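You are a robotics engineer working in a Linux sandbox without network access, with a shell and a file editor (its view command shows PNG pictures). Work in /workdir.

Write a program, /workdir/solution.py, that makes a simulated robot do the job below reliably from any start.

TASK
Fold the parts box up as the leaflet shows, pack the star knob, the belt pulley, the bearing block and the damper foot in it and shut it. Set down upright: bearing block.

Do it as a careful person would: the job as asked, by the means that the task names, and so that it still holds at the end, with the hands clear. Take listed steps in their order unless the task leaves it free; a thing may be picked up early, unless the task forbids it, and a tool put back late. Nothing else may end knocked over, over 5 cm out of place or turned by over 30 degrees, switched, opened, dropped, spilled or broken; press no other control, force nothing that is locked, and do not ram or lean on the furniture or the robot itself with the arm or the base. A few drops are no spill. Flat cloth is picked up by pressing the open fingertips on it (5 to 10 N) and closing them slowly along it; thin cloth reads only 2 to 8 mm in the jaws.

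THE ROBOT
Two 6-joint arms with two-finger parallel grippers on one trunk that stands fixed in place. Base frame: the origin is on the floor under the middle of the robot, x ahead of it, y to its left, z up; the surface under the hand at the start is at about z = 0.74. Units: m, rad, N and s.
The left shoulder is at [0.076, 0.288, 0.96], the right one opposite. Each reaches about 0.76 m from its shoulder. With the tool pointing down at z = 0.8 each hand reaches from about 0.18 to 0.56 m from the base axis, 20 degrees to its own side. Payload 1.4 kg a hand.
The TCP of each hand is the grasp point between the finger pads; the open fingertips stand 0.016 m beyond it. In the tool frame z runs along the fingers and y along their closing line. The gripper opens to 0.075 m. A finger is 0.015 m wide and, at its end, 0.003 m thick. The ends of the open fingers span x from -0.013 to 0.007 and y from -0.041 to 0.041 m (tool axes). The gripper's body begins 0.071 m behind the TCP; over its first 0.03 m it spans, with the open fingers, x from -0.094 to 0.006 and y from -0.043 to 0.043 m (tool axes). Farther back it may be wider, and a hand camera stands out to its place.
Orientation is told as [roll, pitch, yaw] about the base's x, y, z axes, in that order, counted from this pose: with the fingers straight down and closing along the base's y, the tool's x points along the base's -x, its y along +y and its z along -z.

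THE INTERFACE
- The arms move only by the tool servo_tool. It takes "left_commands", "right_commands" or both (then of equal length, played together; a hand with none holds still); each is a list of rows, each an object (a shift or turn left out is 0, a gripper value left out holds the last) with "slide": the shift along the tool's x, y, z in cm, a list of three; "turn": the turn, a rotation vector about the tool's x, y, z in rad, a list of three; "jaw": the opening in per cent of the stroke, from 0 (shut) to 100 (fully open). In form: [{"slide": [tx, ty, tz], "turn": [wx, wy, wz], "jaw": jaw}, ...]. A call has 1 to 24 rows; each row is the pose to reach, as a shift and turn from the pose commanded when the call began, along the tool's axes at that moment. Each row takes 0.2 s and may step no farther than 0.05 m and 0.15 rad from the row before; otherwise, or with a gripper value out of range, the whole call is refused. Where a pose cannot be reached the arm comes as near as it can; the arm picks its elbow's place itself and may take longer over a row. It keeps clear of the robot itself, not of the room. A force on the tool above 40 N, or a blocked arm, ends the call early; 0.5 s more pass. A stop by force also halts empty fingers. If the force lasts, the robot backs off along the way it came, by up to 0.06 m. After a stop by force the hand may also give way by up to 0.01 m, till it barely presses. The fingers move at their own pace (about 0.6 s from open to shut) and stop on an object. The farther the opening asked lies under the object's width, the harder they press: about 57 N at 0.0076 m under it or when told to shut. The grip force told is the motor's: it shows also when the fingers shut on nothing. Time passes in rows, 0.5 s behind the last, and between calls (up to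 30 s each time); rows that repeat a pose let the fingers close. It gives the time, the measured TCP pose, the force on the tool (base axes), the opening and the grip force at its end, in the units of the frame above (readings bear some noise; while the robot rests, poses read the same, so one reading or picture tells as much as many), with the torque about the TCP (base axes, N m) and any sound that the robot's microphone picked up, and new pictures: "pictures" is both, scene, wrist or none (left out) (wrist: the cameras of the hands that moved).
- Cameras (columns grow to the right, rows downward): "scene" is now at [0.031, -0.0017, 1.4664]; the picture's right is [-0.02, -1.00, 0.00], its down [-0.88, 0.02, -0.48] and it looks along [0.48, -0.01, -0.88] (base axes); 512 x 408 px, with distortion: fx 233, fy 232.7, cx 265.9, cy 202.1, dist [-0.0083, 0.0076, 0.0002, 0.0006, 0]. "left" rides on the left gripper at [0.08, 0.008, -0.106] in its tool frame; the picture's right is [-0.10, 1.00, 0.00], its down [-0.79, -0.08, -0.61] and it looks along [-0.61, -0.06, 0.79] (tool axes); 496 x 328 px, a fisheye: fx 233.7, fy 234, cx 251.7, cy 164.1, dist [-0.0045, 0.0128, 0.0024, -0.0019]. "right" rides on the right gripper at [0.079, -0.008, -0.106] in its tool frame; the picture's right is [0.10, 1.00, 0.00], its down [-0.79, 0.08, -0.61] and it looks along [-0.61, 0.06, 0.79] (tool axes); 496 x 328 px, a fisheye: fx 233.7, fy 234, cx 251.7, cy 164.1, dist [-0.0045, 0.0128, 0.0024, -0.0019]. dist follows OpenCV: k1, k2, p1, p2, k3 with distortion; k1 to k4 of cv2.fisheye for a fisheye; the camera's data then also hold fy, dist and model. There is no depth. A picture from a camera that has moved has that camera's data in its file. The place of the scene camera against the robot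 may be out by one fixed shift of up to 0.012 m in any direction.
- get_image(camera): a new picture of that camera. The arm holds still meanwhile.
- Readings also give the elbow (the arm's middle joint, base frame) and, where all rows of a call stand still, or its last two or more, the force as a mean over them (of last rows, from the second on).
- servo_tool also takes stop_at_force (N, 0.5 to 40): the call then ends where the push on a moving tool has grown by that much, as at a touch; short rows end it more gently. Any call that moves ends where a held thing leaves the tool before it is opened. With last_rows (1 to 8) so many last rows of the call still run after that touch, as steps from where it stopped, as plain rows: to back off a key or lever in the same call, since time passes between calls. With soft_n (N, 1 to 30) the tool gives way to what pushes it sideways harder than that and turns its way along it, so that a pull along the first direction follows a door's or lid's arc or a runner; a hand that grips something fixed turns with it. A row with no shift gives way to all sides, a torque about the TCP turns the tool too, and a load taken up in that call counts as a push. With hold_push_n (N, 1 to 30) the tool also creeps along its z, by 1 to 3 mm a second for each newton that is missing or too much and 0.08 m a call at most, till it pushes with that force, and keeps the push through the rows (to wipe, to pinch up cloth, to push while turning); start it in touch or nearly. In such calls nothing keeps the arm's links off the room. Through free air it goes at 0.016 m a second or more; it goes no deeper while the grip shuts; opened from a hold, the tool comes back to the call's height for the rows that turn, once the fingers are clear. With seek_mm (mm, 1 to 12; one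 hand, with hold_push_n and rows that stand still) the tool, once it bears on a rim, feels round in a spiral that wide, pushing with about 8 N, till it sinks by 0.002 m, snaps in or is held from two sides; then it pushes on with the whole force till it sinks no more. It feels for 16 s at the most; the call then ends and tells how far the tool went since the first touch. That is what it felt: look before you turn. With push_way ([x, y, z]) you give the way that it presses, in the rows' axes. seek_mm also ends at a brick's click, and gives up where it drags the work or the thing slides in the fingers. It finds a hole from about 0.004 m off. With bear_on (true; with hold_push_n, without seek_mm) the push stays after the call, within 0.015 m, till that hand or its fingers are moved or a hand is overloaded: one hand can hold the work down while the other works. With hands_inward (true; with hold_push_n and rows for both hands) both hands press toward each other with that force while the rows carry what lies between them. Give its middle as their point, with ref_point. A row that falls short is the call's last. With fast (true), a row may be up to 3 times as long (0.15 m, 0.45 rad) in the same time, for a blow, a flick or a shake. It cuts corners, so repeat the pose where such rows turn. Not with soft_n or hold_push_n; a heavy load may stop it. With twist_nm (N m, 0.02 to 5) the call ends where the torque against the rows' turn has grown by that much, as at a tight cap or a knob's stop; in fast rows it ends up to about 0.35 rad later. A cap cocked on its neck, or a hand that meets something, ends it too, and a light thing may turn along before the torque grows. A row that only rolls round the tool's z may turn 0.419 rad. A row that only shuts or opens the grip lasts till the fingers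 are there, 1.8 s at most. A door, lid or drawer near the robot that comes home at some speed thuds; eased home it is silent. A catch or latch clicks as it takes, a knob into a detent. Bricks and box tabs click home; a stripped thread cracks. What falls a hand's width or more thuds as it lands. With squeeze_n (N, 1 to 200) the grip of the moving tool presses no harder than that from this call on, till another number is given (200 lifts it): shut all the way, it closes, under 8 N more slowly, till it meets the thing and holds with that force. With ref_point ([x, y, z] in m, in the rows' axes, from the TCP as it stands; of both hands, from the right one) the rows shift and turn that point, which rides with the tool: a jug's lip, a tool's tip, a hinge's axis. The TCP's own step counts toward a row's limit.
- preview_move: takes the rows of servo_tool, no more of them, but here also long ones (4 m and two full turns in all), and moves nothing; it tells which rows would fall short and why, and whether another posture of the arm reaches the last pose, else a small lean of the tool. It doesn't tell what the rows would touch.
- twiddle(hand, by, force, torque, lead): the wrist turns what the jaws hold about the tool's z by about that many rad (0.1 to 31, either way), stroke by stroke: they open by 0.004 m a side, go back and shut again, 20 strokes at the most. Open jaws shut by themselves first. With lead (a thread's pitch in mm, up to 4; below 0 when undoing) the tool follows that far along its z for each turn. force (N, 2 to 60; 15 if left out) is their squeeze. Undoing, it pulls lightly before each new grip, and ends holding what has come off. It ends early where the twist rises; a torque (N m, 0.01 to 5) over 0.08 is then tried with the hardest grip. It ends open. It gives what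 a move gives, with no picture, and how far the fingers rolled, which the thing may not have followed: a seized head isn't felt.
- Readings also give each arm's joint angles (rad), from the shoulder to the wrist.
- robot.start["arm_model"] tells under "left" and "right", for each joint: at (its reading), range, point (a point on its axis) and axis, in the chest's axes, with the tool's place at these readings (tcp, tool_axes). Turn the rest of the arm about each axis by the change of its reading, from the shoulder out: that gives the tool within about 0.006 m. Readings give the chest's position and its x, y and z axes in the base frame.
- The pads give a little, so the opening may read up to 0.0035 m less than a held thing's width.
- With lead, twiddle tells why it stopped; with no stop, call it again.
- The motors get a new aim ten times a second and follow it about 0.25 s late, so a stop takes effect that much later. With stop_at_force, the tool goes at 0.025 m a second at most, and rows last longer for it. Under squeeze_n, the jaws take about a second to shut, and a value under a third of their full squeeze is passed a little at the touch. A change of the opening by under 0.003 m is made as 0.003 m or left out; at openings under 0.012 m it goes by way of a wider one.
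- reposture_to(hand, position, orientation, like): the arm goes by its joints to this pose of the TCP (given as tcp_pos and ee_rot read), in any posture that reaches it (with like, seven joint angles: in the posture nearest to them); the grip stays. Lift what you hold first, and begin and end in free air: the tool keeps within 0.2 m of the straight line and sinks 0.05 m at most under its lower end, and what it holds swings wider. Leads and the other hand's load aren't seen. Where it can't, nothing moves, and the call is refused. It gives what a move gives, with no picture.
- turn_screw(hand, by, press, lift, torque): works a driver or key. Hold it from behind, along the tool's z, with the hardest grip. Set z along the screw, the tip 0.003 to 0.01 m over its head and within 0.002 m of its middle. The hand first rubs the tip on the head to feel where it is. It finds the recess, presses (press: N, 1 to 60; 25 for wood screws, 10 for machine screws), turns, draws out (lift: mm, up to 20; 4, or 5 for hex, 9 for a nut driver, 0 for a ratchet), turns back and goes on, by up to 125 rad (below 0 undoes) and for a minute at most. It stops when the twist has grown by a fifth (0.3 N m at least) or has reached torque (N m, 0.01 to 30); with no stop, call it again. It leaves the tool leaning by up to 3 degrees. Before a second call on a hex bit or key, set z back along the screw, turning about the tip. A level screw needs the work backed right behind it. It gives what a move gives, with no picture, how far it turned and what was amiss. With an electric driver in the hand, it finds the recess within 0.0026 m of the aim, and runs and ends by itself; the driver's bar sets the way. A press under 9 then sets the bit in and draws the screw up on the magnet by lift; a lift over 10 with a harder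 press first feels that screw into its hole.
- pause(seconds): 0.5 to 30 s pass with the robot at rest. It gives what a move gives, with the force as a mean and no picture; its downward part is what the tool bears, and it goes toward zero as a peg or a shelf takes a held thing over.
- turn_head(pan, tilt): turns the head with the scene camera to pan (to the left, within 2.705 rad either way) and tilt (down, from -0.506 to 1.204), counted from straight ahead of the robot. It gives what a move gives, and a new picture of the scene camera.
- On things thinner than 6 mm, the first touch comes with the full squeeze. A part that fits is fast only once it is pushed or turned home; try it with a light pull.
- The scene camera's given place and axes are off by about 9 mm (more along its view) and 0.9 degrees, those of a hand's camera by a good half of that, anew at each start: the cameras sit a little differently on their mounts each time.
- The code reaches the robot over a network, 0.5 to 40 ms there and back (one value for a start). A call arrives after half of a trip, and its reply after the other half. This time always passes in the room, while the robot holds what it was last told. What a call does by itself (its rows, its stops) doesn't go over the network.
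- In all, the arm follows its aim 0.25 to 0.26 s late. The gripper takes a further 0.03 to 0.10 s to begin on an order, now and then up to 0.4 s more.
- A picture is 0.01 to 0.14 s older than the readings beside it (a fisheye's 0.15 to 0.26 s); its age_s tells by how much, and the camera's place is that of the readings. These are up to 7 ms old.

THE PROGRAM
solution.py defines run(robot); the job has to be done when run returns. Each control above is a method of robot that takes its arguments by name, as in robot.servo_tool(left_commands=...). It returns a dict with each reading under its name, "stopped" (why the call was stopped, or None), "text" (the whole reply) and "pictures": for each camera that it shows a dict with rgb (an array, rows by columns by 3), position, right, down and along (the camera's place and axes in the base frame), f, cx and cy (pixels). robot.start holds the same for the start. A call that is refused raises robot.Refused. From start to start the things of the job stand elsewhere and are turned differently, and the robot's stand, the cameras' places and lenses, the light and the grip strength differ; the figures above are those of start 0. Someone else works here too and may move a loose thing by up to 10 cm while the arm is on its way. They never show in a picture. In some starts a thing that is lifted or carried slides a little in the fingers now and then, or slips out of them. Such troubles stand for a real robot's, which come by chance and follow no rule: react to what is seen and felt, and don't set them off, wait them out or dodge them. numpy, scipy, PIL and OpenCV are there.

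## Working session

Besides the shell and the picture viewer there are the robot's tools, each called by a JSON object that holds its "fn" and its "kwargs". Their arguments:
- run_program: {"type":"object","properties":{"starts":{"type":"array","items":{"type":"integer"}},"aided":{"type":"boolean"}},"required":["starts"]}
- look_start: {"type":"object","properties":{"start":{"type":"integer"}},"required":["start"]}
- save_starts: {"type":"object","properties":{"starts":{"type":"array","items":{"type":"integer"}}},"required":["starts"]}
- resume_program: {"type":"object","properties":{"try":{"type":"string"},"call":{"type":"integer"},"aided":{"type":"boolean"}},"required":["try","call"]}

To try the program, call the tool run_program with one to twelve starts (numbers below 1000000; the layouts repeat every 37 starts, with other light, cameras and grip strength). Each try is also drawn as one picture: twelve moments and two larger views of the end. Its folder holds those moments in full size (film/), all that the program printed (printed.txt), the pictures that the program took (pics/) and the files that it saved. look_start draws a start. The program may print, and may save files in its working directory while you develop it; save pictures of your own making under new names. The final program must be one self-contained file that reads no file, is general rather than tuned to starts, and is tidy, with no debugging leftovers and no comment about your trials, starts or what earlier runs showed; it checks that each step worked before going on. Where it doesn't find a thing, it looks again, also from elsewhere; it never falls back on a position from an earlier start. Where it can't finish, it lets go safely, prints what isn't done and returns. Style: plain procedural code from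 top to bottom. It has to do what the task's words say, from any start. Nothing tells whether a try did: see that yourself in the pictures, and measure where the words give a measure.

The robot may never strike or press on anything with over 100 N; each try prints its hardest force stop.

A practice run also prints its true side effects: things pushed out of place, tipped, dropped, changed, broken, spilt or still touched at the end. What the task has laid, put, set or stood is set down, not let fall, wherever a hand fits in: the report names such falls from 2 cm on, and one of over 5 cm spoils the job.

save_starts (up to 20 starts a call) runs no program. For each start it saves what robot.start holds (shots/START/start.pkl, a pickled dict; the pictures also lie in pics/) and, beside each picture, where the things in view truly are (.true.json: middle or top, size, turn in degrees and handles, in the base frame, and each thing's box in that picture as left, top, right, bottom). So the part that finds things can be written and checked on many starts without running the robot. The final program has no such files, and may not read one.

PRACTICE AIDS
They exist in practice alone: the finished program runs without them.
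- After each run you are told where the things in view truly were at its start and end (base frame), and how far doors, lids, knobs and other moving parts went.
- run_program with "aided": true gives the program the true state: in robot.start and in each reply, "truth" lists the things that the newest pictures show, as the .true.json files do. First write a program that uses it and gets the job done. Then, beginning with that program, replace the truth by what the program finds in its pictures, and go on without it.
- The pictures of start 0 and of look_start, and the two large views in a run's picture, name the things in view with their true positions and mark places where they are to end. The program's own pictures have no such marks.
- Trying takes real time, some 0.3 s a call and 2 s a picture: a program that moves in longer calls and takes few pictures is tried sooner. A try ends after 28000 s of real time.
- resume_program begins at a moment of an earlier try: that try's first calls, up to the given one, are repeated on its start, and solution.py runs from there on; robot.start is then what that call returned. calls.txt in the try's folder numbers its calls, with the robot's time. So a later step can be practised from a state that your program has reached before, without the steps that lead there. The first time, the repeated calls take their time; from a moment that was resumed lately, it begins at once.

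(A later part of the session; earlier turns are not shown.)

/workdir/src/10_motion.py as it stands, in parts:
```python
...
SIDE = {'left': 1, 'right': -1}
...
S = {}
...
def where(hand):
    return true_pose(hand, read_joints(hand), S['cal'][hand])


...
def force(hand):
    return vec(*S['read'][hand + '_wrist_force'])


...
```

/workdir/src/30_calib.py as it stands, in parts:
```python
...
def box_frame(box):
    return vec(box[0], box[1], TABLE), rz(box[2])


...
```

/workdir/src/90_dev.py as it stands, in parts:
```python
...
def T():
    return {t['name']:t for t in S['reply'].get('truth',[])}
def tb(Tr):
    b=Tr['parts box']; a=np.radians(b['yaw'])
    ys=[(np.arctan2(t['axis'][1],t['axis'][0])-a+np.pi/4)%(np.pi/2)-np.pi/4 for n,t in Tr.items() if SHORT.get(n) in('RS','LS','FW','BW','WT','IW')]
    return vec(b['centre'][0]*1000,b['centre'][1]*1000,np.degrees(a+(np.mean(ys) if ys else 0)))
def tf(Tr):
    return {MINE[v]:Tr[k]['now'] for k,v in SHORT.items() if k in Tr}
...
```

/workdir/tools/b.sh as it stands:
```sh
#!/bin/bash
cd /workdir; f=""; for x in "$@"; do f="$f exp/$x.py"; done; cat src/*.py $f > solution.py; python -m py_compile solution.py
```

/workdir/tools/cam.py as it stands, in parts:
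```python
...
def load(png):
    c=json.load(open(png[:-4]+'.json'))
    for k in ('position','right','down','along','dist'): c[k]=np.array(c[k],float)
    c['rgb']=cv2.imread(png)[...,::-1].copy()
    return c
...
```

{"fn": "run_program", "kwargs": {"starts": [112,115,116,117,118,119], "aided": true}}

```text
start 112: the program ran to its end; ended at 910 s after 388 calls; force stops 0; side effects: none; picture: runs/124_start112/film.png
truly, at the start (base frame, m): parts box middle [0.495, 0.146, 0.741], turned 1.0 degrees; star knob middle [0.307, -0.128, 0.756], turned -88.0 degrees; parts box inside top [0.495, 0.147, 0.743], turned 1.0 degrees; belt pulley middle [0.31, -0.2, 0.755], turned -88.0 degrees; bearing block middle [0.405, -0.124, 0.758], turned 2.0 degrees; damper foot middle [0.408, -0.196, 0.756], turned -88.0 degrees; order tray middle [0.359, -0.162, 0.747], turned -88.0 degrees; parts box left front ear middle [0.389, 0.049, 0.741], turned to -0.0 degrees (shut 90.0, open 0.0); blue t-shirt middle [0.438, -0.399, 0.777], its own corners (two of the hem, then the upper outer ends) [[0.414, -0.428, 0.745], [0.425, -0.369, 0.745], [0.408, -0.31, 0.745], [0.484, -0.445, 0.745]], the middle of its top edge [0.452, -0.372, 0.804], 19% lying open; parts box left side middle [0.387, 0.144, 0.741], turned to 0.0 degrees (shut 90.0, open 0.0); shirt basket middle [0.43, -0.39, 0.77], turned -90.0 degrees; parts box inner wall middle [0.498, 0.003, 0.741], turned to 0.0 degrees (shut 90.0, open 0.0); parts box left back ear middle [0.386, 0.237, 0.741], turned to 0.0 degrees (shut 90.0, open 0.0); parts box front wall middle [0.497, 0.052, 0.741], turned to -0.0 degrees (shut 90.0, open 0.0); parts box wall top middle [0.497, 0.028, 0.741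], turned to -0.0 degrees (shut 90.0, open 0.0); parts box back wall middle [0.494, 0.239, 0.741], turned to -0.0 degrees (shut 90.0, open 0.0)
truly, at the end (base frame, m): parts box inside top [0.384, 0.078, 0.743], turned -86.0 degrees; folded blue t-shirt middle [0.405, 0.545, 0.771], turned -89.0 degrees; blue t-shirt middle [0.438, -0.399, 0.777], its own corners (two of the hem, then the upper outer ends) [[0.414, -0.428, 0.745], [0.425, -0.369, 0.745], [0.408, -0.31, 0.745], [0.484, -0.445, 0.745]], the middle of its top edge [0.452, -0.372, 0.804], 19% lying open; folded blue t-shirt middle [0.415, 0.549, 0.75], turned -91.0 degrees; shirt basket middle [0.43, -0.39, 0.77], turned -90.0 degrees; order tray middle [0.359, -0.162, 0.747], turned -88.0 degrees; parts box left side middle [0.376, 0.164, 0.763], turned to 90.3 degrees (shut 90.0, open 0.0); parts box left lid wing middle [0.38, 0.16, 0.765], turned to 87.5 degrees (shut 90.0, open 0.0); parts box wall top middle [0.314, 0.073, 0.785], turned to 89.7 degrees (shut 90.0, open 0.0)
truly, parts that move: parts box left front ear turns from 90 (shut) to 0 (open) degrees: -0 at the start, -34.8 to 145.6 on the way, 89.6 at the end; parts box left side turns from 90 (shut) to 0 (open) degrees: 0 at the start, 0 to 148.2 on the way, 90.3 at the end; parts box inner wall turns from 90 (shut) to 0 (open) degrees: 0 at the start, 0 to 102.1 on the way, 89.3 at the end; parts box left back ear turns from 90 (shut) to 0 (open) degrees: 0 at the start, -34.7 to 150.4 on the way, 89.5 at the end; parts box front wall turns from 90 (shut) to 0 (open) degrees: -0 at the start, -0 to 90.7 on the way, 89.3 at the end; parts box wall top turns from 90 (shut) to 0 (open) degrees: -0 at the start, -0 to 97.2 on the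 way, 89.7 at the end; parts box back wall turns from 90 (shut) to 0 (open) degrees: -0 at the start, -0.9 to 90.1 on the way, 89.4 at the end; parts box left lid wing turns from 90 (shut) to 0 (open) degrees: 0 at the start, 0 to 111.5 on the way, 87.5 at the end
drag [ 8 20  7]; drag [-8 16 13]; drag [-4  7  1]; err [ 1.3 -3.9 -0.5] edge 216 taken -96
76:; 87:RS14; 98:LS12; 108:LS87 LBE-16 LFE-16; 118:RS87 RBE-15 RFE-15; 129:RS78 RFE87; 140:LS79 LFE86; 155:RS87 LS87 FW21; 176:FW89 IW88 WT91; 191:LBE88; 206:RBE88; 253:LS92 LBE93 BW35 LID25 LW61 RW62 FL54; 275:bel r-20 [2 0] ; 295:sta r0 [0 2] ; 315:dam r36 [ 1 -2] ; 338:bea r28 [0 2] ; 342:LBE88(93); 354:FL60; 369:glance0.05; 387:BW90 LID93 LW88 RW88 FL87; The box is folded, packed and shut.

start 115: the program ran to its end; ended at 886 s after 384 calls; force stops 0; side effects: none; picture: runs/124_start115/film.png
truly, at the start (base frame, m): parts box middle [0.31, 0.089, 0.741], turned -96.0 degrees; star knob middle [0.239, -0.101, 0.756], turned -91.0 degrees; parts box inside top [0.312, 0.088, 0.743], turned -96.0 degrees; belt pulley middle [0.238, -0.173, 0.755], turned -91.0 degrees; bearing block middle [0.337, -0.102, 0.758], turned -1.0 degrees; damper foot middle [0.336, -0.174, 0.756], turned -91.0 degrees; parts box front wall middle [0.218, 0.099, 0.741], turned to -0.0 degrees (shut 90.0, open 0.0); parts box wall top middle [0.193, 0.102, 0.741], turned to -0.0 degrees (shut 90.0, open 0.0); parts box right side middle [0.299, -0.019, 0.741], turned to 0.0 degrees (shut 90.0, open 0.0); parts box right front ear middle [0.204, -0.008, 0.741], turned to -0.0 degrees (shut 90.0, open 0.0); parts box inner wall middle [0.169, 0.104, 0.741], turned to -0.0 degrees (shut 90.0, open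 0.0); parts box back wall middle [0.403, 0.078, 0.741], turned to -0.0 degrees (shut 90.0, open 0.0); parts box left side middle [0.322, 0.196, 0.741], turned to 0.0 degrees (shut 90.0, open 0.0); parts box left front ear middle [0.227, 0.206, 0.741], turned to -0.0 degrees (shut 90.0, open 0.0); parts box right back ear middle [0.391, -0.029, 0.741], turned to 0.0 degrees (shut 90.0, open 0.0); order tray middle [0.288, -0.138, 0.747], turned -91.0 degrees
truly, at the end (base frame, m): parts box inside top [0.397, 0.07, 0.743], turned -88.0 degrees; folded blue t-shirt middle [0.355, 0.545, 0.771], turned -89.0 degrees; blue t-shirt middle [0.388, -0.399, 0.777], its own corners (two of the hem, then the upper outer ends) [[0.364, -0.428, 0.745], [0.375, -0.369, 0.745], [0.358, -0.31, 0.745], [0.434, -0.445, 0.745]], the middle of its top edge [0.402, -0.372, 0.804], 19% lying open; folded blue t-shirt middle [0.365, 0.549, 0.75], turned -91.0 degrees; shirt basket middle [0.38, -0.39, 0.77], turned -90.0 degrees; order tray middle [0.288, -0.138, 0.747], turned -91.0 degrees; parts box left side middle [0.392, 0.157, 0.763], turned to 90.3 degrees (shut 90.0, open 0.0); parts box left lid wing middle [0.395, 0.153, 0.765], turned to 87.5 degrees (shut 90.0, open 0.0); box leaflet middle [0.626, 0.476, 0.873], turned -85.0 degrees; parts box wall top middle [0.327, 0.067, 0.785], turned to 88.4 degrees (shut 90.0, open 0.0)
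truly, parts that move: parts box front wall turns from 90 (shut) to 0 (open) degrees: -0 at the start, -0 to 90.7 on the way, 89.3 at the end; parts box wall top turns from 90 (shut) to 0 (open) degrees: -0 at the start, -0 to 97.1 on the way, 88.4 at the end; parts box right side turns from 90 (shut) to 0 (open) degrees: 0 at the start, 0 to 147.2 on the way, 89.9 at the end; parts box right front ear turns from 90 (shut) to 0 (open) degrees: -0 at the start, -30.7 to 147.8 on the way, 89.5 at the end; parts box inner wall turns from 90 (shut) to 0 (open) degrees: -0 at the start, -0 to 108.6 on the way, 90.6 at the end; parts box back wall turns from 90 (shut) to 0 (open) degrees: -0 at the start, -1 to 90.6 on the way, 90 at the end; parts box left side turns from 90 (shut) to 0 (open) degrees: 0 at the start, 0 to 147.2 on the way, 90.3 at the end; parts box left front ear turns from 90 (shut) to 0 (open) degrees: -0 at the start, -30.4 to 147.1 on the way, 89.6 at the end
drag [-12  -2   1]; drag [13 -1 -1]; miss l 5; err [-11.6   2.5   0.2] edge 187 taken -60
67:; 78:RS13; 89:RS18 LS12; 99:LS86 LBE-14 LFE-14; 109:RS86 RBE-14 RFE-14; 120:RS79 RFE86; 131:LS79 LFE86; 146:RS87 LS87 FW22; 164:FW89 IW88 WT91; 179:LBE90; 194:RBE85; 241:LS92 BW37 LID5 LW60 RW62 FL64; 263:bel r-20 [ 0 -1] ; 287:sta l-20 [-3 -1] ; 311:dam r36 [ 0 -5] ; 334:bea r28 [-2 -3] ; 338:; 350:; 383:RBE95 BW91 LID93 LW88 RW88 FL87; The box is folded, packed and shut.

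start 116: the program ran to its end; ended at 899 s after 389 calls; force stops 0; side effects: none; picture: runs/124_start116/film.png
truly, at the start (base frame, m): parts box middle [0.302, 0.289, 0.741], turned -108.0 degrees; star knob middle [0.417, 0.046, 0.756], turned -98.0 degrees; parts box inside top [0.304, 0.288, 0.743], turned -108.0 degrees; belt pulley middle [0.407, -0.026, 0.755], turned -98.0 degrees; bearing block middle [0.514, 0.032, 0.758], turned -8.0 degrees; damper foot middle [0.504, -0.039, 0.756], turned -98.0 degrees; blue t-shirt middle [0.388, -0.249, 0.777], its own corners (two of the hem, then the upper outer ends) [[0.364, -0.278, 0.745], [0.375, -0.219, 0.745], [0.358, -0.16, 0.745], [0.434, -0.295, 0.745]], the middle of its top edge [0.402, -0.222, 0.804], 19% lying open; shirt basket middle [0.38, -0.24, 0.77], turned -90.0 degrees; parts box right side middle [0.269, 0.186, 0.741], turned to 0.0 degrees (shut 90.0, open 0.0); parts box back wall middle [0.391, 0.26, 0.741], turned to -0.0 degrees (shut 90.0, open 0.0); parts box front wall middle [0.213, 0.318, 0.741], turned to -0.0 degrees (shut 90.0, open 0.0); parts box right back ear middle [0.357, 0.158, 0.741], turned to 0.0 degrees (shut 90.0, open 0.0); parts box right front ear middle [0.178, 0.216, 0.741], turned to -0.0 degrees (shut 90.0, open 0.0); parts box wall top middle [0.19, 0.325, 0.741], turned to -0.0 degrees (shut 90.0, open 0.0); parts box left side middle [0.335, 0.392, 0.741], turned to 0.0 degrees (shut 90.0, open 0.0); parts box inner wall middle [0.166, 0.333, 0.741], turned to -0.0 degrees (shut 90.0, open 0.0)
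truly, at the end (base frame, m): parts box inside top [0.393, 0.184, 0.743], turned -88.0 degrees; folded blue t-shirt middle [0.355, 0.695, 0.771], turned -89.0 degrees; parts box left side middle [0.388, 0.27, 0.763], turned to 90.3 degrees (shut 90.0, open 0.0); parts box left lid wing middle [0.39, 0.267, 0.767], turned to 87.6 degrees (shut 90.0, open 0.0); blue t-shirt middle [0.388, -0.249, 0.777], its own corners (two of the hem, then the upper outer ends) [[0.364, -0.278, 0.745], [0.375, -0.219, 0.745], [0.358, -0.16, 0.745], [0.434, -0.295, 0.745]], the middle of its top edge [0.402, -0.222, 0.804], 19% lying open; folded blue t-shirt middle [0.365, 0.7, 0.75], turned -91.0 degrees; shirt basket middle [0.38, -0.24, 0.77], turned -90.0 degrees; parts box wall top middle [0.323, 0.181, 0.785], turned to 88.4 degrees (shut 90.0, open 0.0); parts box front wall middle [0.319, 0.181, 0.763], turned to 89.3 degrees (shut 90.0, open 0.0); parts box lid flap middle [0.33, 0.181, 0.765], turned to 89.0 degrees (shut 90.0, open 0.0); parts box lid middle [0.396, 0.184, 0.783], turned to 91.2 degrees (shut 90.0, open 0.0); parts box back wall middle [0.463, 0.187, 0.763], turned to 90.0 degrees (shut 90.0, open 0.0)
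truly, parts that move: parts box right side turns from 90 (shut) to 0 (open) degrees: 0 at the start, 0 to 144.8 on the way, 90.2 at the end; parts box back wall turns from 90 (shut) to 0 (open) degrees: -0 at the start, -0.9 to 90.6 on the way, 90 at the end; parts box front wall turns from 90 (shut) to 0 (open) degrees: -0 at the start, -0 to 91.3 on the way, 89.3 at the end; parts box right back ear turns from 90 (shut) to 0 (open) degrees: 0 at the start, -24.4 to 145.8 on the way, 89.5 at the end; parts box right front ear turns from 90 (shut) to 0 (open) degrees: -0 at the start, -24.4 to 152.6 on the way, 89.5 at the end; parts box wall top turns from 90 (shut) to 0 (open) degrees: -0 at the start, -0 to 97.3 on the way, 88.4 at the end; parts box left side turns from 90 (shut) to 0 (open) degrees: 0 at the start, 0 to 146 on the way, 90.3 at the end; parts box inner wall turns from 90 (shut) to 0 (open) degrees: -0 at the start, -0 to 109.3 on the way, 90.6 at the end
miss r 1; miss r 2; miss r 4; drag [-11  10  -5]; drag [2 2 1]; miss r 7; err [-6.3  0.2  0.4] edge 178 taken 78
67:; 78:; 89:RS14; 100:RS18 LS11; 110:LS86 LBE-12 LFE-12; 119:RS84 RBE-9(-15) RFE-10; 130:RS77 RFE89; 141:LS78 LFE82; 156:RS85 LS86 FW21; 174:LFE90 FW89 IW89 WT90; 189:RS90 LBE94; 204:RBE86; 251:LS92 BW40 LW59 RW61 FL68; 273:dam l28 [-1 -6] ; 296:bel l0 [-3 -1] ; 319:bea l28 [-6 -5] ; 339:sta l0 [-3 -1] ; 343:; 355:; 388:BW90 LID91 LW88 RW88 FL89; The box is folded, packed and shut.

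start 117: the program ran to its end; ended at 864 s after 373 calls; force stops 0; side effects: none; picture: runs/124_start117/film.png
truly, at the start (base frame, m): parts box middle [0.48, 0.196, 0.741], turned -96.0 degrees; star knob middle [0.492, -0.014, 0.756], turned -95.0 degrees; parts box inside top [0.481, 0.196, 0.743], turned -96.0 degrees; belt pulley middle [0.486, -0.086, 0.755], turned -95.0 degrees; bearing block middle [0.589, -0.023, 0.758], turned -5.0 degrees; damper foot middle [0.583, -0.094, 0.756], turned -95.0 degrees; parts box front wall middle [0.387, 0.206, 0.741], turned to -0.0 degrees (shut 90.0, open 0.0); parts box wall top middle [0.362, 0.209, 0.741], turned to -0.0 degrees (shut 90.0, open 0.0); parts box inner wall middle [0.338, 0.211, 0.741], turned to 0.0 degrees (shut 90.0, open 0.0); parts box right front ear middle [0.374, 0.099, 0.741], turned to -0.0 degrees (shut 90.0, open 0.0); parts box right side middle [0.469, 0.089, 0.741], turned to 0.0 degrees (shut 90.0, open 0.0); parts box left front ear middle [0.396, 0.314, 0.741], turned to -0.0 degrees (shut 90.0, open 0.0); parts box left side middle [0.491, 0.304, 0.741], turned to 0.0 degrees (shut 90.0, open 0.0); parts box back wall middle [0.572, 0.187, 0.741], turned to -0.0 degrees (shut 90.0, open 0.0); parts box right back ear middle [0.561, 0.08, 0.741], turned to 0.0 degrees (shut 90.0, open 0.0); parts box left back ear middle [0.583, 0.294, 0.741], turned to 0.0 degrees (shut 90.0, open 0.0)
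truly, at the end (base frame, m): parts box inside top [0.387, 0.135, 0.743], turned -88.0 degrees; folded blue t-shirt middle [0.455, 0.645, 0.771], turned -89.0 degrees; parts box left side middle [0.382, 0.222, 0.763], turned to 90.0 degrees (shut 90.0, open 0.0); parts box left lid wing middle [0.385, 0.218, 0.765], turned to 87.5 degrees (shut 90.0, open 0.0); folded blue t-shirt middle [0.465, 0.649, 0.75], turned -91.0 degrees; blue t-shirt middle [0.488, -0.299, 0.777], its own corners (two of the hem, then the upper outer ends) [[0.464, -0.328, 0.745], [0.475, -0.269, 0.745], [0.458, -0.21, 0.745], [0.534, -0.345, 0.745]], the middle of its top edge [0.502, -0.272, 0.804], 19% lying open; parts box wall top middle [0.317, 0.133, 0.785], turned to 89.1 degrees (shut 90.0, open 0.0); shirt basket middle [0.48, -0.29, 0.77], turned -90.0 degrees; parts box front wall middle [0.313, 0.133, 0.763], turned to 89.3 degrees (shut 90.0, open 0.0); parts box lid middle [0.39, 0.135, 0.781], turned to 92.5 degrees (shut 90.0, open 0.0); parts box back wall middle [0.457, 0.138, 0.763], turned to 90.3 degrees (shut 90.0, open 0.0)
truly, parts that move: parts box front wall turns from 90 (shut) to 0 (open) degrees: -0 at the start, -0 to 90.7 on the way, 89.3 at the end; parts box wall top turns from 90 (shut) to 0 (open) degrees: -0 at the start, -0 to 97.6 on the way, 89.1 at the end; parts box inner wall turns from 90 (shut) to 0 (open) degrees: 0 at the start, 0 to 103.1 on the way, 90 at the end; parts box right front ear turns from 90 (shut) to 0 (open) degrees: -0 at the start, -28.1 to 148.5 on the way, 89.5 at the end; parts box right side turns from 90 (shut) to 0 (open) degrees: 0 at the start, 0 to 146.7 on the way, 89.9 at the end; parts box left front ear turns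 from 90 (shut) to 0 (open) degrees: -0 at the start, -31.4 to 140.8 on the way, 89.5 at the end; parts box left side turns from 90 (shut) to 0 (open) degrees: 0 at the start, 0 to 147.4 on the way, 90 at the end; parts box back wall turns from 90 (shut) to 0 (open) degrees: -0 at the start, -0.9 to 90.6 on the way, 90.3 at the end
drag [10 -8  0]; miss r 7; err [-5.9  6.6  1.3] edge 254 taken 33
59:; 70:RS13; 81:LS12; 91:LS86 LBE-14 LFE-14; 101:RS86 RBE-12 RFE-12; 112:RS78 RFE87; 123:LS78 LFE82; 138:RS86 LS87 FW22; 159:LFE90 FW89 IW88 WT91 E[4 1 0]; 174:LBE87; 189:RBE87; 236:LS92 BW40 LW62 RW60 FL66; 258:bea r36 [-3 -3] ; 282:sta l20 [-4 -3] ; 303:bel r20 [-4 -1] ; 323:dam r36 [-2  0] ; 327:; 339:; 354:glance0.05; 372:BW96 LID92(86) LW88 RW88 FL88; The box is folded, packed and shut.

start 118: the program ran to its end; ended at 883 s after 384 calls; force stops 0; side effects: none; picture: runs/124_start118/film.png
truly, at the start (base frame, m): parts box middle [0.404, 0.179, 0.741], turned -92.0 degrees; star knob middle [0.298, -0.075, 0.756], turned -74.0 degrees; parts box inside top [0.405, 0.179, 0.743], turned -92.0 degrees; belt pulley middle [0.318, -0.144, 0.755], turned -74.0 degrees; bearing block middle [0.392, -0.048, 0.758], turned 16.0 degrees; damper foot middle [0.412, -0.117, 0.756], turned -74.0 degrees; parts box front wall middle [0.31, 0.182, 0.741], turned to -0.0 degrees (shut 90.0, open 0.0); parts box wall top middle [0.286, 0.183, 0.741], turned to -0.0 degrees (shut 90.0, open 0.0); parts box right front ear middle [0.305, 0.074, 0.741], turned to -0.0 degrees (shut 90.0, open 0.0); parts box inner wall middle [0.261, 0.183, 0.741], turned to 0.0 degrees (shut 90.0, open 0.0); parts box right side middle [0.4, 0.071, 0.741],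 turned to 0.0 degrees (shut 90.0, open 0.0); order tray middle [0.356, -0.096, 0.747], turned -74.0 degrees; parts box left front ear middle [0.312, 0.29, 0.741], turned to -0.0 degrees (shut 90.0, open 0.0); parts box left side middle [0.407, 0.287, 0.741], turned to 0.0 degrees (shut 90.0, open 0.0); parts box back wall middle [0.497, 0.176, 0.741], turned to -0.0 degrees (shut 90.0, open 0.0); blue t-shirt middle [0.388, -0.349, 0.777], its own corners (two of the hem, then the upper outer ends) [[0.364, -0.378, 0.745], [0.375, -0.319, 0.745], [0.358, -0.26, 0.745], [0.434, -0.395, 0.745]], the middle of its top edge [0.402, -0.322, 0.804], 19% lying open
truly, at the end (base frame, m): parts box inside top [0.382, 0.112, 0.743], turned -86.0 degrees; folded blue t-shirt middle [0.355, 0.595, 0.771], turned -89.0 degrees; blue t-shirt middle [0.388, -0.349, 0.777], its own corners (two of the hem, then the upper outer ends) [[0.364, -0.378, 0.745], [0.375, -0.319, 0.745], [0.358, -0.26, 0.745], [0.434, -0.395, 0.745]], the middle of its top edge [0.402, -0.322, 0.804], 19% lying open; shirt basket middle [0.38, -0.34, 0.77], turned -90.0 degrees; folded blue t-shirt middle [0.365, 0.599, 0.75], turned -91.0 degrees; parts box left side middle [0.374, 0.198, 0.763], turned to 90.4 degrees (shut 90.0, open 0.0); parts box left lid wing middle [0.377, 0.194, 0.765], turned to 87.6 degrees (shut 90.0, open 0.0); parts box wall top middle [0.312, 0.107, 0.785], turned to 89.0 degrees (shut 90.0, open 0.0); parts box front wall middle [0.309, 0.106, 0.763], turned to 89.3 degrees (shut 90.0, open 0.0); parts box lid middle [0.385, 0.112, 0.781], turned to 92.6 degrees (shut 90.0, open 0.0)
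truly, parts that move: parts box front wall turns from 90 (shut) to 0 (open) degrees: -0 at the start, -0 to 90.7 on the way, 89.3 at the end; parts box wall top turns from 90 (shut) to 0 (open) degrees: -0 at the start, -0 to 97.5 on the way, 89 at the end; parts box right front ear turns from 90 (shut) to 0 (open) degrees: -0 at the start, -30.6 to 147.4 on the way, 89.5 at the end; parts box inner wall turns from 90 (shut) to 0 (open) degrees: 0 at the start, 0 to 103 on the way, 90 at the end; parts box right side turns from 90 (shut) to 0 (open) degrees: 0 at the start, 0 to 147.2 on the way, 89.4 at the end; parts box left front ear turns from 90 (shut) to 0 (open) degrees: -0 at the start, -27.9 to 144.6 on the way, 89.6 at the end; parts box left side turns from 90 (shut) to 0 (open) degrees: 0 at the start, 0 to 146.5 on the way, 90.4 at the end; parts box back wall turns from 90 (shut) to 0 (open) degrees: -0 at the start, -0.9 to 90.6 on the way, 90.2 at the end
drag [-4  7  2]; err [ 2.9 -5.9 -1.3] edge 202 taken -3
61:; 72:RS13; 83:LS12; 93:LS86 LBE-13 LFE-13; 103:RS86 RBE-14 RFE-14; 114:RS79 RFE87; 125:LS78 LFE85; 140:RS87 LS86 FW20; 161:LFE90 FW89 IW88 WT91; 176:LBE89; 191:RBE82; 238:LS92 BW40 LW58 RW62 FL64; 263:bea l28 [ 1 -5] ; 286:sta l0 [1 0] ; 310:dam r12 [2 0] ; 334:bel l28 [-3 -4] ; 338:; 350:; 365:glance0.05; 383:RBE90(95) BW92 LID93 LW88 RW87(93) FL88; The box is folded, packed and shut.

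start 119: the program ran to its end; ended at 918 s after 394 calls; force stops 0; side effects: none; picture: runs/124_start119/film.png
truly, at the start (base frame, m): parts box middle [0.399, 0.154, 0.741], turned -111.0 degrees; star knob middle [0.327, -0.042, 0.756], turned -101.0 degrees; parts box inside top [0.401, 0.153, 0.743], turned -111.0 degrees; belt pulley middle [0.313, -0.113, 0.755], turned -101.0 degrees; bearing block middle [0.423, -0.06, 0.758], turned -11.0 degrees; damper foot middle [0.41, -0.131, 0.756], turned -101.0 degrees; parts box front wall middle [0.312, 0.187, 0.741], turned to -0.0 degrees (shut 90.0, open 0.0); parts box right front ear middle [0.271, 0.088, 0.741], turned to -0.0 degrees (shut 90.0, open 0.0); parts box wall top middle [0.289, 0.196, 0.741], turned to -0.0 degrees (shut 90.0, open 0.0); parts box inner wall middle [0.266, 0.205, 0.741], turned to 0.0 degrees (shut 90.0, open 0.0); parts box right side middle [0.36, 0.053, 0.741], turned to 0.0 degrees (shut 90.0, open 0.0); order tray middle [0.369, -0.087, 0.747], turned -101.0 degrees; parts box left front ear middle [0.349, 0.289, 0.741], turned to -0.0 degrees (shut 90.0, open 0.0); parts box left side middle [0.438, 0.254, 0.741], turned to 0.0 degrees (shut 90.0, open 0.0); parts box back wall middle [0.486, 0.12, 0.741], turned to -0.0 degrees (shut 90.0, open 0.0); parts box right back ear middle [0.446, 0.02, 0.741], turned to 0.0 degrees (shut 90.0, open 0.0)
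truly, at the end (base frame, m): parts box inside top [0.393, 0.11, 0.743], turned -87.0 degrees; folded blue t-shirt middle [0.355, 0.595, 0.771], turned -89.0 degrees; blue t-shirt middle [0.388, -0.349, 0.777], its own corners (two of the hem, then the upper outer ends) [[0.364, -0.378, 0.745], [0.375, -0.319, 0.745], [0.358, -0.26, 0.745], [0.434, -0.395, 0.745]], the middle of its top edge [0.402, -0.322, 0.804], 19% lying open; shirt basket middle [0.38, -0.34, 0.77], turned -90.0 degrees; folded blue t-shirt middle [0.365, 0.6, 0.75], turned -91.0 degrees; parts box left side middle [0.386, 0.196, 0.763], turned to 90.3 degrees (shut 90.0, open 0.0); parts box left lid wing middle [0.39, 0.193, 0.765], turned to 87.5 degrees (shut 90.0, open 0.0); parts box wall top middle [0.322, 0.106, 0.785], turned to 88.7 degrees (shut 90.0, open 0.0); parts box front wall middle [0.319, 0.106, 0.763], turned to 89.3 degrees (shut 90.0, open 0.0); parts box lid middle [0.396, 0.11, 0.781], turned to 92.8 degrees (shut 90.0, open 0.0); box leaflet middle [0.641, 0.56, 0.873], turned -94.0 degrees
truly, parts that move: parts box front wall turns from 90 (shut) to 0 (open) degrees: -0 at the start, -0 to 90.8 on the way, 89.3 at the end; parts box right front ear turns from 90 (shut) to 0 (open) degrees: -0 at the start, -26.7 to 148.8 on the way, 89.5 at the end; parts box wall top turns from 90 (shut) to 0 (open) degrees: -0 at the start, -0 to 97.9 on the way, 88.7 at the end; parts box inner wall turns from 90 (shut) to 0 (open) degrees: 0 at the start, 0 to 108.8 on the way, 90.4 at the end; parts box right side turns from 90 (shut) to 0 (open) degrees: 0 at the start, 0 to 145.6 on the way, 89.4 at the end; parts box left front ear turns from 90 (shut) to 0 (open) degrees: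 -0 at the start, -29 to 144.9 on the way, 89.5 at the end; parts box left side turns from 90 (shut) to 0 (open) degrees: 0 at the start, 0 to 146.8 on the way, 90.3 at the end; parts box back wall turns from 90 (shut) to 0 (open) degrees: -0 at the start, -0.9 to 90.6 on the way, 90.1 at the end
miss r 0; drag [0 3 1]; drag [10  6  2]; miss l 5; err [-10.2  -3.8  -1. ] edge 173 taken -3
68:; 79:RS5; 90:RS14; 101:RS19 LS12; 111:LS86 LBE-13 LFE-13; 121:RS85 RBE-11 RFE-11; 132:RS78 RFE88; 143:LS78 LFE85; 158:RS86 LS86 FW22; 176:FW89 IW88 WT91; 191:LBE88; 206:RBE83(89); 253:LS92 BW38 LW59 RW61 FL66; 275:bel l36 [ 0 -8] ; 287:glance0.39; 295:sta l12 [-1 -2] ; 320:bea r28 [-2 -3] ; 344:dam r12 [0 0] ; 348:LFE90; 360:; 375:glance0.04; 393:RBE90 BW90 LID93 LW88 RW87 FL87(93); The box is folded, packed and shut.
```

```bash
cd /workdir && for s in 112 115 116 117 118 119; do echo == $s; grep -E "flap_in|press_lid|wings_in:(1[5-9]|2)" runs/124_start$s/trace.txt | cut -c1-170; done
```

```text
== 112
370 wings_in:15 L[-69,-9,80] e2,-3,-1 F-3,0,4 g33 R[64,-36,96] e2,0,-3 F4,-2,-2 g57 LID67 LW97 RW101 box d3,0,3   
371 wings_in:16 L[-75,-10,76] e3,-2,1 F1,1,1 g44 R[70,-39,85] e1,2,1 F0,1,0 g59 LW88 RW88 box d1,0,3   
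372 wings_in:17 L[-36,47,61] e1,-3,-1 F-1,0,7 g0 BW88 LID70 box d1,0,3   
373 wings_in:19 R[110,-89,115] e-1,1,1 F0,2,-0 g11 RBE89 box d1,0,3   
374 flap_in:6 R[-15,-79,94] e0,2,2 F0,0,1 g0  box d1,0,3   
375 settle<flap_in:7 R[-15,-79,94] e0,0,-0 F0,1,1 g0  box d1,0,3   
376 flap_in:8 L[-36,47,61] e1,-4,-4 F0,4,4 g0 R[-15,-57,64] e-1,0,1 F3,-5,0 g0 BW85 LID79 FL98 box d1,0,3   
377 flap_in:10 L[-36,44,53] e-1,-5,-6 F-1,1,12 g0 R[-15,-63,54] e2,3,0 F1,-2,1 g0 LID90 FL89 box d1,0,3   
378 flap_in:12 R[-5,-90,67] e1,-1,-0 F-2,2,-2 g0 BW90 LID93 box d0,-1,4   
379 travel<flap_in:13 R[68,-86,151] e-1,1,-2 F0,0,0 g75  box d0,-1,4   
380 press_lid:1 L[-36,-22,59] e-3,-6,-5 F-1,0,1 g0  box d-1,-2,4   
381 press_lid:4 L[-36,-22,47] e-4,-6,-5 F-1,-2,4 g0 FL87 box d-1,-2,4   
382 press_lid:5  box d-1,-2,4   
383 press_lid:6 L[-36,-13,109] e0,-2,-1 F0,-1,-1 g0  box d-1,-2,4   
== 115
366 wings_in:15 L[-69,-9,80] e2,3,0 F-2,1,4 g34 R[64,-36,96] e-1,-3,-2 F2,1,-2 g58 LID58 RW105 box d1,1,2   
367 wings_in:16 L[-75,-10,76] e3,3,2 F0,2,1 g43 R[70,-39,85] e0,-1,1 F1,-1,-0 g60 LID62 LW88 RW87 box d-1,0,2   
368 wings_in:17 L[-36,47,61] e0,-1,-0 F-1,2,5 g0 LID67 box d-1,0,2   
369 wings_in:19 R[110,-89,115] e-1,0,2 F1,-1,-1 g17  box d-1,0,2   
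370 flap_in:6 R[-15,-79,93] e0,-2,-0 F1,-1,1 g0  box d-1,0,2   
371 settle<flap_in:7 R[-15,-79,93] e-1,0,-1 F2,-1,1 g0  box d-1,0,2   
372 flap_in:8 L[-36,47,61] e0,-3,-4 F0,0,2 g0 R[-15,-57,64] e-1,3,1 F3,-6,2 g0 LID74 FL105 box d-1,1,3   
373 flap_in:10 L[-36,44,53] e-3,-7,-9 F0,4,8 g0 R[-15,-63,54] e-1,11,5 F2,-1,0 g0 LID92 FL88 box d-2,-2,3   
374 flap_in:12 R[-5,-90,67] e-1,1,-1 F-2,1,-1 g0  box d-2,-2,3   
375 travel<flap_in:13 R[68,-86,151] e-1,1,1 F0,0,0 g75  box d-2,-2,3   
376 press_lid:1 L[-36,-22,59] e-3,-3,-4 F0,0,1 g0  box d-2,-2,3   
377 press_lid:4 L[-36,-22,47] e-6,-4,-5 F-2,0,5 g0  box d-2,-2,3   
378 press_lid:5  box d-2,-2,3   
379 press_lid:6 L[-36,-13,109] e0,1,1 F-1,-1,-1 g0  box d-2,-2,3   
== 116
371 wings_in:15 L[-69,-9,80] e3,3,3 F-1,1,3 g35 R[64,-36,96] e-1,-2,-3 F1,1,1 g58 LID56 RW104 box d0,-1,2   
372 wings_in:16 L[-75,-10,76] e1,4,2 F0,1,0 g42 R[70,-39,85] e-2,-2,1 F2,-2,2 g60 LID62 LW88 RW88 box d-2,-1,2   
373 wings_in:17 L[-36,47,61] e1,0,2 F-2,-4,3 g0  box d-2,-1,2   
374 wings_in:19 R[110,-89,115] e-2,0,1 F1,0,-1 g3  box d-2,-1,2   
375 flap_in:6 R[-15,-79,93] e-3,-2,-1 F3,-2,1 g0  box d-2,-1,2   
376 settle<flap_in:7 R[-15,-79,93] e0,0,-3 F-2,2,-1 g0  box d-2,-1,2   
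377 flap_in:8 L[-36,47,61] e2,-1,1 F-2,5,8 g0 R[-15,-57,64] e1,6,3 F0,-3,1 g0 FL111 box d-1,-1,2   
378 flap_in:10 L[-36,44,53] e2,-3,-2 F-4,5,16 g0 R[-15,-63,54] e5,5,-2 F0,-1,-1 g0 LID79 FL109 box d-1,-1,2   
379 flap_in:12 R[-5,-90,67] e1,2,-0 F-3,2,-2 g0 LID84 FL95 box d-1,-1,2   
380 travel<flap_in:13 R[68,-86,151] e2,1,-1 F-2,2,1 g75  box d-1,-1,2   
381 press_lid:1 L[-36,-22,59] e-1,-1,-2 F0,-3,0 g0  box d-1,-2,2   
382 press_lid:4 L[-36,-22,47] e-1,-1,-2 F1,-2,3 g0 LID91 FL89 box d-1,-2,2   
383 press_lid:5  box d-1,-2,2   
384 press_lid:6 L[-36,-13,109] e2,0,2 F0,1,-2 g0  box d-1,-2,2   
== 117
355 wings_in:15 L[-69,-9,80] e1,1,-1 F-3,0,2 g33 R[64,-36,96] e1,-4,-0 F2,1,0 g58 LID60 box d-2,-1,2   
356 wings_in:16 L[-75,-10,76] e2,2,1 F0,2,1 g44 R[70,-39,85] e0,-2,-0 F2,-3,0 g59 LID62 LW88 RW87 box d-3,-2,2   
357 wings_in:17 L[-36,47,61] e0,-1,0 F-1,1,6 g0  box d-3,-2,2   
358 wings_in:19 R[110,-89,115] e0,-3,2 F-1,4,-2 g23 LID64 box d-3,-2,2   
359 flap_in:6 R[-15,-79,93] e-1,-2,1 F0,0,2 g0  box d-3,-2,2   
360 settle<flap_in:7 R[-15,-79,93] e-1,-1,-0 F1,-2,2 g0  box d-3,-2,2   
361 flap_in:8 L[-36,47,61] e0,-4,-3 F-1,4,5 g0 R[-15,-57,64] e0,3,2 F3,-5,0 g0 LID71 FL112 box d-3,-2,2   
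362 flap_in:10 L[-36,44,53] e0,-5,-6 F-2,3,11 g0 R[-15,-63,54] e3,1,-2 F2,-3,2 g0 LID85 FL94 box d-3,-2,2   
363 flap_in:12 R[-5,-90,67] e0,-1,-1 F-2,2,-0 g0 LID92 FL88 box d-4,-6,3   
364 travel<flap_in:13 R[68,-86,151] e0,-1,2 F2,-3,-1 g74  box d-4,-6,3   
365 press_lid:1 L[-36,-22,59] e-2,-4,-3 F0,-2,1 g0  box d-4,-6,3   
366 press_lid:4 L[-36,-22,47] e-3,-5,-5 F0,-1,2 g0  box d-4,-6,3   
367 press_lid:5  box d-4,-6,3   
368 press_lid:6 L[-36,-13,109] e-1,-1,-1 F0,0,-2 g0  box d-4,-6,3   
== 118
366 wings_in:15 L[-69,-9,80] e1,2,-1 F-1,1,3 g33 R[64,-36,96] e1,-1,-2 F4,0,1 g58 LID60 box d1,2,1   
367 wings_in:16 L[-75,-10,76] e3,2,1 F0,4,0 g44 R[70,-39,85] e1,-1,1 F1,-1,1 g60 LID62 LW88 RW87 box d0,0,2   
368 wings_in:17 L[-36,47,61] e1,0,0 F-3,-1,7 g0 LID64 box d0,0,2   
369 wings_in:19 R[110,-89,115] e0,-1,1 F0,3,-1 g12  box d0,0,2   
370 flap_in:6 R[-15,-79,93] e0,-1,1 F1,0,1 g0  box d0,0,2   
371 settle<flap_in:7 R[-15,-79,93] e-1,1,-0 F0,1,1 g0  box d0,0,2   
372 flap_in:8 L[-36,47,61] e1,-2,-3 F-2,4,4 g0 R[-15,-57,64] e0,4,1 F2,-5,1 g0 LID71 FL112 box d0,0,2   
373 flap_in:10 L[-36,44,53] e-1,-2,-6 F-2,3,11 g0 R[-15,-63,54] e3,2,-2 F0,-2,1 g0 BW89 LID88 FL91 box d0,0,2   
374 flap_in:12 R[-5,-90,67] e1,1,-2 F-2,1,-1 g0 BW91 LID91 FL89 box d0,0,2   
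375 travel<flap_in:13 R[68,-86,151] e0,1,-1 F-2,2,0 g75  box d0,0,2   
376 press_lid:1 L[-36,-22,59] e-3,-3,-4 F0,0,1 g0  box d-2,-2,3   
377 press_lid:4 L[-36,-22,47] e-4,-3,-5 F-1,0,4 g0  box d-2,-2,3   
378 press_lid:5 LID93 FL88 box d-2,-2,3   
379 press_lid:6 L[-36,-13,109] e0,0,-2 F0,0,-2 g0  box d-2,-2,3   
== 119
376 wings_in:15 L[-69,-9,80] e1,0,-2 F-2,1,3 g34 R[64,-36,96] e0,-3,-3 F3,3,0 g58 LID60 RW100 box d0,-2,1   
377 wings_in:16 L[-75,-10,76] e2,1,0 F-1,0,1 g42 R[70,-39,85] e0,-2,-0 F2,-1,0 g60 LID63 LW88 RW87 box d-2,-3,2   
378 wings_in:17 L[-36,47,61] e0,-3,-1 F-2,0,6 g0 LID66 box d-2,-4,2   
379 wings_in:19 R[110,-89,115] e0,-1,3 F1,-2,0 g12  box d-2,-4,2   
380 flap_in:6 R[-15,-79,93] e0,-3,1 F3,-1,1 g0  box d-2,-4,2   
381 settle<flap_in:7 R[-15,-79,93] e-2,1,-0 F2,-1,2 g0  box d-2,-4,2   
382 flap_in:8 L[-36,47,61] e0,-3,-5 F0,2,2 g0 R[-15,-57,64] e0,1,1 F3,-5,1 g0 BW88 LID76 FL113 box d-2,-2,2   
383 flap_in:10 L[-36,44,53] e-1,-4,-6 F-4,5,18 g0 R[-15,-63,54] e3,0,-1 F2,-4,3 g0 LID85 FL98 box d-2,-2,2   
384 flap_in:12 R[-5,-90,67] e0,0,-0 F-1,0,-3 g0 BW91 LID92 FL89 box d-2,-5,2   
385 travel<flap_in:13 R[68,-86,151] e-1,2,1 F2,-3,-1 g75  box d-2,-5,2   
386 press_lid:1 L[-36,-22,59] e-4,-5,-4 F0,1,1 g0  box d-2,-5,2   
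387 press_lid:4 L[-36,-22,47] e-5,-7,-6 F-1,-1,5 g0  box d-2,-5,2   
388 press_lid:5  box d-2,-5,2   
389 press_lid:6 L[-36,-13,109] e-1,-1,-2 F0,-1,0 g0  box d-2,-5,2   
```

```bash
cd /workdir && cat > exp/peek.py <<'EOF'
def run(robot):
    r=[r for r in pickle.load(open('/workdir/runs/124_start112/rec.pkl','rb')) if r['calls']==354 and 'state' in r][0]
    S.clear(); S.update(r['state'],robot=robot,reply=robot.start,read=robot.start,views=[],tips={h:[] for h in SIDE})
    S['reply']=robot.get_image('scene'); Tr=T()
    S['reply']=robot.get_image('right'); Tr.update(T())
    S['reply']=robot.get_image('left'); Tr.update(T())
    print({k:round(v) for k,v in tf(Tr).items()})
    place=tb(Tr)+S['err']; print(place,S['places'][-1]); c,B=box_frame(place)
    for h in SIDE:
        p,R=where(h); print(h,B.T@(p+R[:,2]*16-c),B.T@force(h))
EOF
tools/b.sh r0 peek; sed -n 1,200p runs/124_start112/trace.txt | tail -0; grep -E "stand_lid|wings_in" runs/124_start112/trace.txt | cut -c1-170
```

```text
355 travel<stand_lid:15 L[-59,-68,71] e0,0,0 F0,0,1 g26 R[116,169,51] e1,-1,-1 F1,-4,2 g0  box d2,-1,0   
356 settle<stand_lid:16 L[-59,-68,71] e0,-1,-1 F0,1,-0 g26  box d2,-1,0   
357 stand_lid:17 L[-37,-68,32] e-1,-1,-1 F-1,0,0 g26  box d2,-1,0   
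358 jaws<stand_lid:18 L[-37,-68,32] e-1,0,-1 F-1,0,0 g9 LID22 box d2,0,-0   
359 stand_lid:21 L[-37,-68,32] e-2,-1,-1 F-1,-2,6 g9 R[66,169,51] e0,-2,0 F1,-1,0 g0  box d2,0,-0   
360 settle<stand_lid:22 R[66,169,51] e0,1,1 F1,-3,1 g0  box d2,0,-0   
361 stand_lid:25 R[75,35,138] e0,-2,-0 F-2,5,-2 g60 LID39 box d2,0,0   
362 settle<stand_lid:26 R[75,35,138] e0,-1,-0 F0,4,1 g60  box d2,0,0   
363 stand_lid:27 R[75,10,144] e2,2,-2 F0,2,1 g60 LID43 FL65 RW64 box d2,0,0   
364 jaws<stand_lid:28 L[-37,-68,32] e-1,0,-1 F0,0,-0 g26  box d2,0,0   
365 stand_lid:29 L[-160,-75,80] e0,0,-0 F1,-1,0 g0 BW72 box d2,0,0   
366 wings_in:8 L[-77,26,121] e-1,3,1 F0,0,2 g49 R[73,1,138] e3,0,-3 F-1,2,1 g60 LID48 box d3,0,1   
367 settle<wings_in:9 L[-77,26,121] e1,2,-1 F0,1,2 g49 BW74 box d3,0,1   
368 wings_in:10 L[-68,13,112] e0,0,-1 F-3,4,3 g33 R[64,-8,135] e3,1,-6 F3,0,1 g57 BW78 LID53 FL56 LW95 RW100 box d4,-1,2   
370 wings_in:15 L[-69,-9,80] e2,-3,-1 F-3,0,4 g33 R[64,-36,96] e2,0,-3 F4,-2,-2 g57 LID67 LW97 RW101 box d3,0,3   
371 wings_in:16 L[-75,-10,76] e3,-2,1 F1,1,1 g44 R[70,-39,85] e1,2,1 F0,1,0 g59 LW88 RW88 box d1,0,3   
372 wings_in:17 L[-36,47,61] e1,-3,-1 F-1,0,7 g0 BW88 LID70 box d1,0,3   
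373 wings_in:19 R[110,-89,115] e-1,1,1 F0,2,-0 g11 RBE89 box d1,0,3   
```

{"fn": "resume_program", "kwargs": {"try": "123_start112", "call": 372, "aided": true}}

```text
start 112: the program crashed; ended at 861 s after 0 calls; force stops 0; side effects: order box lid is still touched; picture: runs/125_start112/film.png
truly, at the start (base frame, m): parts box middle [0.495, 0.146, 0.741], turned 1.0 degrees; star knob middle [0.307, -0.128, 0.756], turned -88.0 degrees; parts box inside top [0.495, 0.147, 0.743], turned 1.0 degrees; belt pulley middle [0.31, -0.2, 0.755], turned -88.0 degrees; bearing block middle [0.405, -0.124, 0.758], turned 2.0 degrees; damper foot middle [0.408, -0.196, 0.756], turned -88.0 degrees; order tray middle [0.359, -0.162, 0.747], turned -88.0 degrees; parts box left front ear middle [0.389, 0.049, 0.741], turned to -0.0 degrees (shut 90.0, open 0.0); blue t-shirt middle [0.438, -0.399, 0.777], its own corners (two of the hem, then the upper outer ends) [[0.414, -0.428, 0.745], [0.425, -0.369, 0.745], [0.408, -0.31, 0.745], [0.484, -0.445, 0.745]], the middle of its top edge [0.452, -0.372, 0.804], 19% lying open; parts box left side middle [0.387, 0.144, 0.741], turned to 0.0 degrees (shut 90.0, open 0.0); shirt basket middle [0.43, -0.39, 0.77], turned -90.0 degrees; parts box inner wall middle [0.498, 0.003, 0.741], turned to 0.0 degrees (shut 90.0, open 0.0); parts box left back ear middle [0.386, 0.237, 0.741], turned to 0.0 degrees (shut 90.0, open 0.0); parts box front wall middle [0.497, 0.052, 0.741], turned to -0.0 degrees (shut 90.0, open 0.0); parts box wall top middle [0.497, 0.028, 0.741], turned to -0.0 degrees (shut 90.0, open 0.0); parts box back wall middle [0.494, 0.239, 0.741], turned to -0.0 degrees (shut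 90.0, open 0.0)
truly, at the end (base frame, m): parts box middle [0.387, 0.074, 0.741], turned -86.0 degrees; star knob middle [0.367, 0.031, 0.755], turned -38.0 degrees; parts box inside top [0.389, 0.074, 0.743], turned -86.0 degrees; belt pulley middle [0.36, 0.113, 0.754], turned -140.0 degrees; bearing block middle [0.416, 0.035, 0.757], turned -7.0 degrees; damper foot middle [0.411, 0.117, 0.755], turned -5.0 degrees; parts box lid flap middle [0.322, 0.07, 0.827], turned to 56.3 degrees (shut 90.0, open 0.0); parts box lid middle [0.397, 0.075, 0.81], turned to 66.5 degrees (shut 90.0, open 0.0); parts box left lid wing middle [0.383, 0.157, 0.797], turned to 87.8 degrees (shut 90.0, open 0.0); parts box left back ear middle [0.451, 0.14, 0.763], turned to 90.0 degrees (shut 90.0, open 0.0); parts box wall top middle [0.319, 0.07, 0.785], turned to 89.2 degrees (shut 90.0, open 0.0); parts box back wall middle [0.458, 0.078, 0.763], turned to 90.6 degrees (shut 90.0, open 0.0); parts box left side middle [0.382, 0.16, 0.763], turned to 90.3 degrees (shut 90.0, open 0.0); parts box front wall middle [0.315, 0.07, 0.763], turned to 89.3 degrees (shut 90.0, open 0.0); parts box inner wall middle [0.323, 0.07, 0.763], turned to 89.9 degrees (shut 90.0, open 0.0); parts box left front ear middle [0.315, 0.129, 0.763], turned to 89.5 degrees (shut 90.0, open 0.0)
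truly, parts that move: parts box left front ear turns from 90 (shut) to 0 (open) degrees: -0 at the start, -34.2 to 147 on the way, 89.5 at the end; parts box left side turns from 90 (shut) to 0 (open) degrees: 0 at the start, 0 to 148 on the way, 90.3 at the end; parts box inner wall turns from 90 (shut) to 0 (open) degrees: 0 at the start, 0 to 108.6 on the way, 89.9 at the end; parts box left back ear turns from 90 (shut) to 0 (open) degrees: 0 at the start, -34.2 to 149.9 on the way, 90 at the end; parts box front wall turns from 90 (shut) to 0 (open) degrees: -0 at the start, -0 to 90.7 on the way, 89.3 at the end; parts box wall top turns from 90 (shut) to 0 (open) degrees: -0 at the start, -0 to 97.5 on the way, 89.2 at the end; parts box back wall turns from 90 (shut) to 0 (open) degrees: -0 at the start, -0.8 to 90.6 on the way, 90.6 at the end; parts box left lid wing turns from 90 (shut) to 0 (open) degrees: 0 at the start, 0 to 111.1 on the way, 87.8 at the end
Traceback (most recent call last):
  File "solution.py", line 2271, in run
    S['reply']=robot.get_image('scene'); Tr=T()
               ~~~~~~~~~~~~~~~^^^^^^^^^
TypeError: Robot.__getattr__.<locals>.call() takes 0 positional arguments but 1 was given
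```

{"fn": "resume_program", "kwargs": {"try": "123_start112", "call": 373, "aided": true}}

```text
start 112: the program crashed; ended at 864 s after 0 calls; force stops 0; side effects: order box lid is still touched; order box flap is still touched; picture: runs/126_start112/film.png
truly, at the start (base frame, m): parts box middle [0.495, 0.146, 0.741], turned 1.0 degrees; star knob middle [0.307, -0.128, 0.756], turned -88.0 degrees; parts box inside top [0.495, 0.147, 0.743], turned 1.0 degrees; belt pulley middle [0.31, -0.2, 0.755], turned -88.0 degrees; bearing block middle [0.405, -0.124, 0.758], turned 2.0 degrees; damper foot middle [0.408, -0.196, 0.756], turned -88.0 degrees; order tray middle [0.359, -0.162, 0.747], turned -88.0 degrees; parts box left front ear middle [0.389, 0.049, 0.741], turned to -0.0 degrees (shut 90.0, open 0.0); blue t-shirt middle [0.438, -0.399, 0.777], its own corners (two of the hem, then the upper outer ends) [[0.414, -0.428, 0.745], [0.425, -0.369, 0.745], [0.408, -0.31, 0.745], [0.484, -0.445, 0.745]], the middle of its top edge [0.452, -0.372, 0.804], 19% lying open; parts box left side middle [0.387, 0.144, 0.741], turned to 0.0 degrees (shut 90.0, open 0.0); shirt basket middle [0.43, -0.39, 0.77], turned -90.0 degrees; parts box inner wall middle [0.498, 0.003, 0.741], turned to 0.0 degrees (shut 90.0, open 0.0); parts box left back ear middle [0.386, 0.237, 0.741], turned to 0.0 degrees (shut 90.0, open 0.0); parts box front wall middle [0.497, 0.052, 0.741], turned to -0.0 degrees (shut 90.0, open 0.0); parts box wall top middle [0.497, 0.028, 0.741], turned to -0.0 degrees (shut 90.0, open 0.0); parts box back wall middle [0.494, 0.239, 0.741], turned to -0.0 degrees (shut 90.0, open 0.0)
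truly, at the end (base frame, m): parts box middle [0.39, 0.075, 0.741], turned -87.0 degrees; star knob middle [0.369, 0.032, 0.755], turned -38.0 degrees; parts box inside top [0.392, 0.075, 0.743], turned -87.0 degrees; parts box lid flap middle [0.328, 0.071, 0.802], turned to 74.0 degrees (shut 90.0, open 0.0); parts box wall top middle [0.322, 0.071, 0.785], turned to 89.2 degrees (shut 90.0, open 0.0); parts box lid middle [0.401, 0.075, 0.801], turned to 80.4 degrees (shut 90.0, open 0.0); parts box front wall middle [0.319, 0.07, 0.763], turned to 89.3 degrees (shut 90.0, open 0.0); parts box inner wall middle [0.326, 0.071, 0.763], turned to 89.9 degrees (shut 90.0, open 0.0); parts box left lid wing middle [0.389, 0.157, 0.786], turned to 87.7 degrees (shut 90.0, open 0.0); parts box left front ear middle [0.318, 0.13, 0.763], turned to 89.5 degrees (shut 90.0, open 0.0); parts box back wall middle [0.463, 0.079, 0.763], turned to 85.5 degrees (shut 90.0, open 0.0); parts box left side middle [0.385, 0.161, 0.763], turned to 90.2 degrees (shut 90.0, open 0.0); parts box right front ear middle [0.326, 0.011, 0.763], turned to 89.5 degrees (shut 90.0, open 0.0); parts box right back ear middle [0.462, 0.017, 0.763], turned to 89.2 degrees (shut 90.0, open 0.0); parts box right lid wing middle [0.399, -0.008, 0.786], turned to 87.3 degrees (shut 90.0, open 0.0); parts box right side middle [0.396, -0.012, 0.763], turned to 89.6 degrees (shut 90.0, open 0.0)
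truly, parts that move: parts box left front ear turns from 90 (shut) to 0 (open) degrees: -0 at the start, -0 to 89.5 on the way, 89.5 at the end; parts box left side turns from 90 (shut) to 0 (open) degrees: 0 at the start, 0 to 90.3 on the way, 90.2 at the end; parts box inner wall turns from 90 (shut) to 0 (open) degrees: 0 at the start, 0 to 89.9 on the way, 89.9 at the end; parts box left back ear turns from 90 (shut) to 0 (open) degrees: 0 at the start, 0 to 0 on the way, 0 at the end; parts box front wall turns from 90 (shut) to 0 (open) degrees: -0 at the start, -0 to 89.3 on the way, 89.3 at the end; parts box wall top turns from 90 (shut) to 0 (open) degrees: -0 at the start, -0 to 89.2 on the way, 89.2 at the end; parts box back wall turns from 90 (shut) to 0 (open) degrees: -0 at the start, -0 to 90.6 on the way, 85.5 at the end; parts box lid flap turns from 90 (shut) to 0 (open) degrees: 56.3 at the start, 56.3 to 74 on the way, 74 at the end
Traceback (most recent call last):
  File "solution.py", line 2271, in run
    S['reply']=robot.get_image('scene'); Tr=T()
               ~~~~~~~~~~~~~~~^^^^^^^^^
TypeError: Robot.__getattr__.<locals>.call() takes 0 positional arguments but 1 was given
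```

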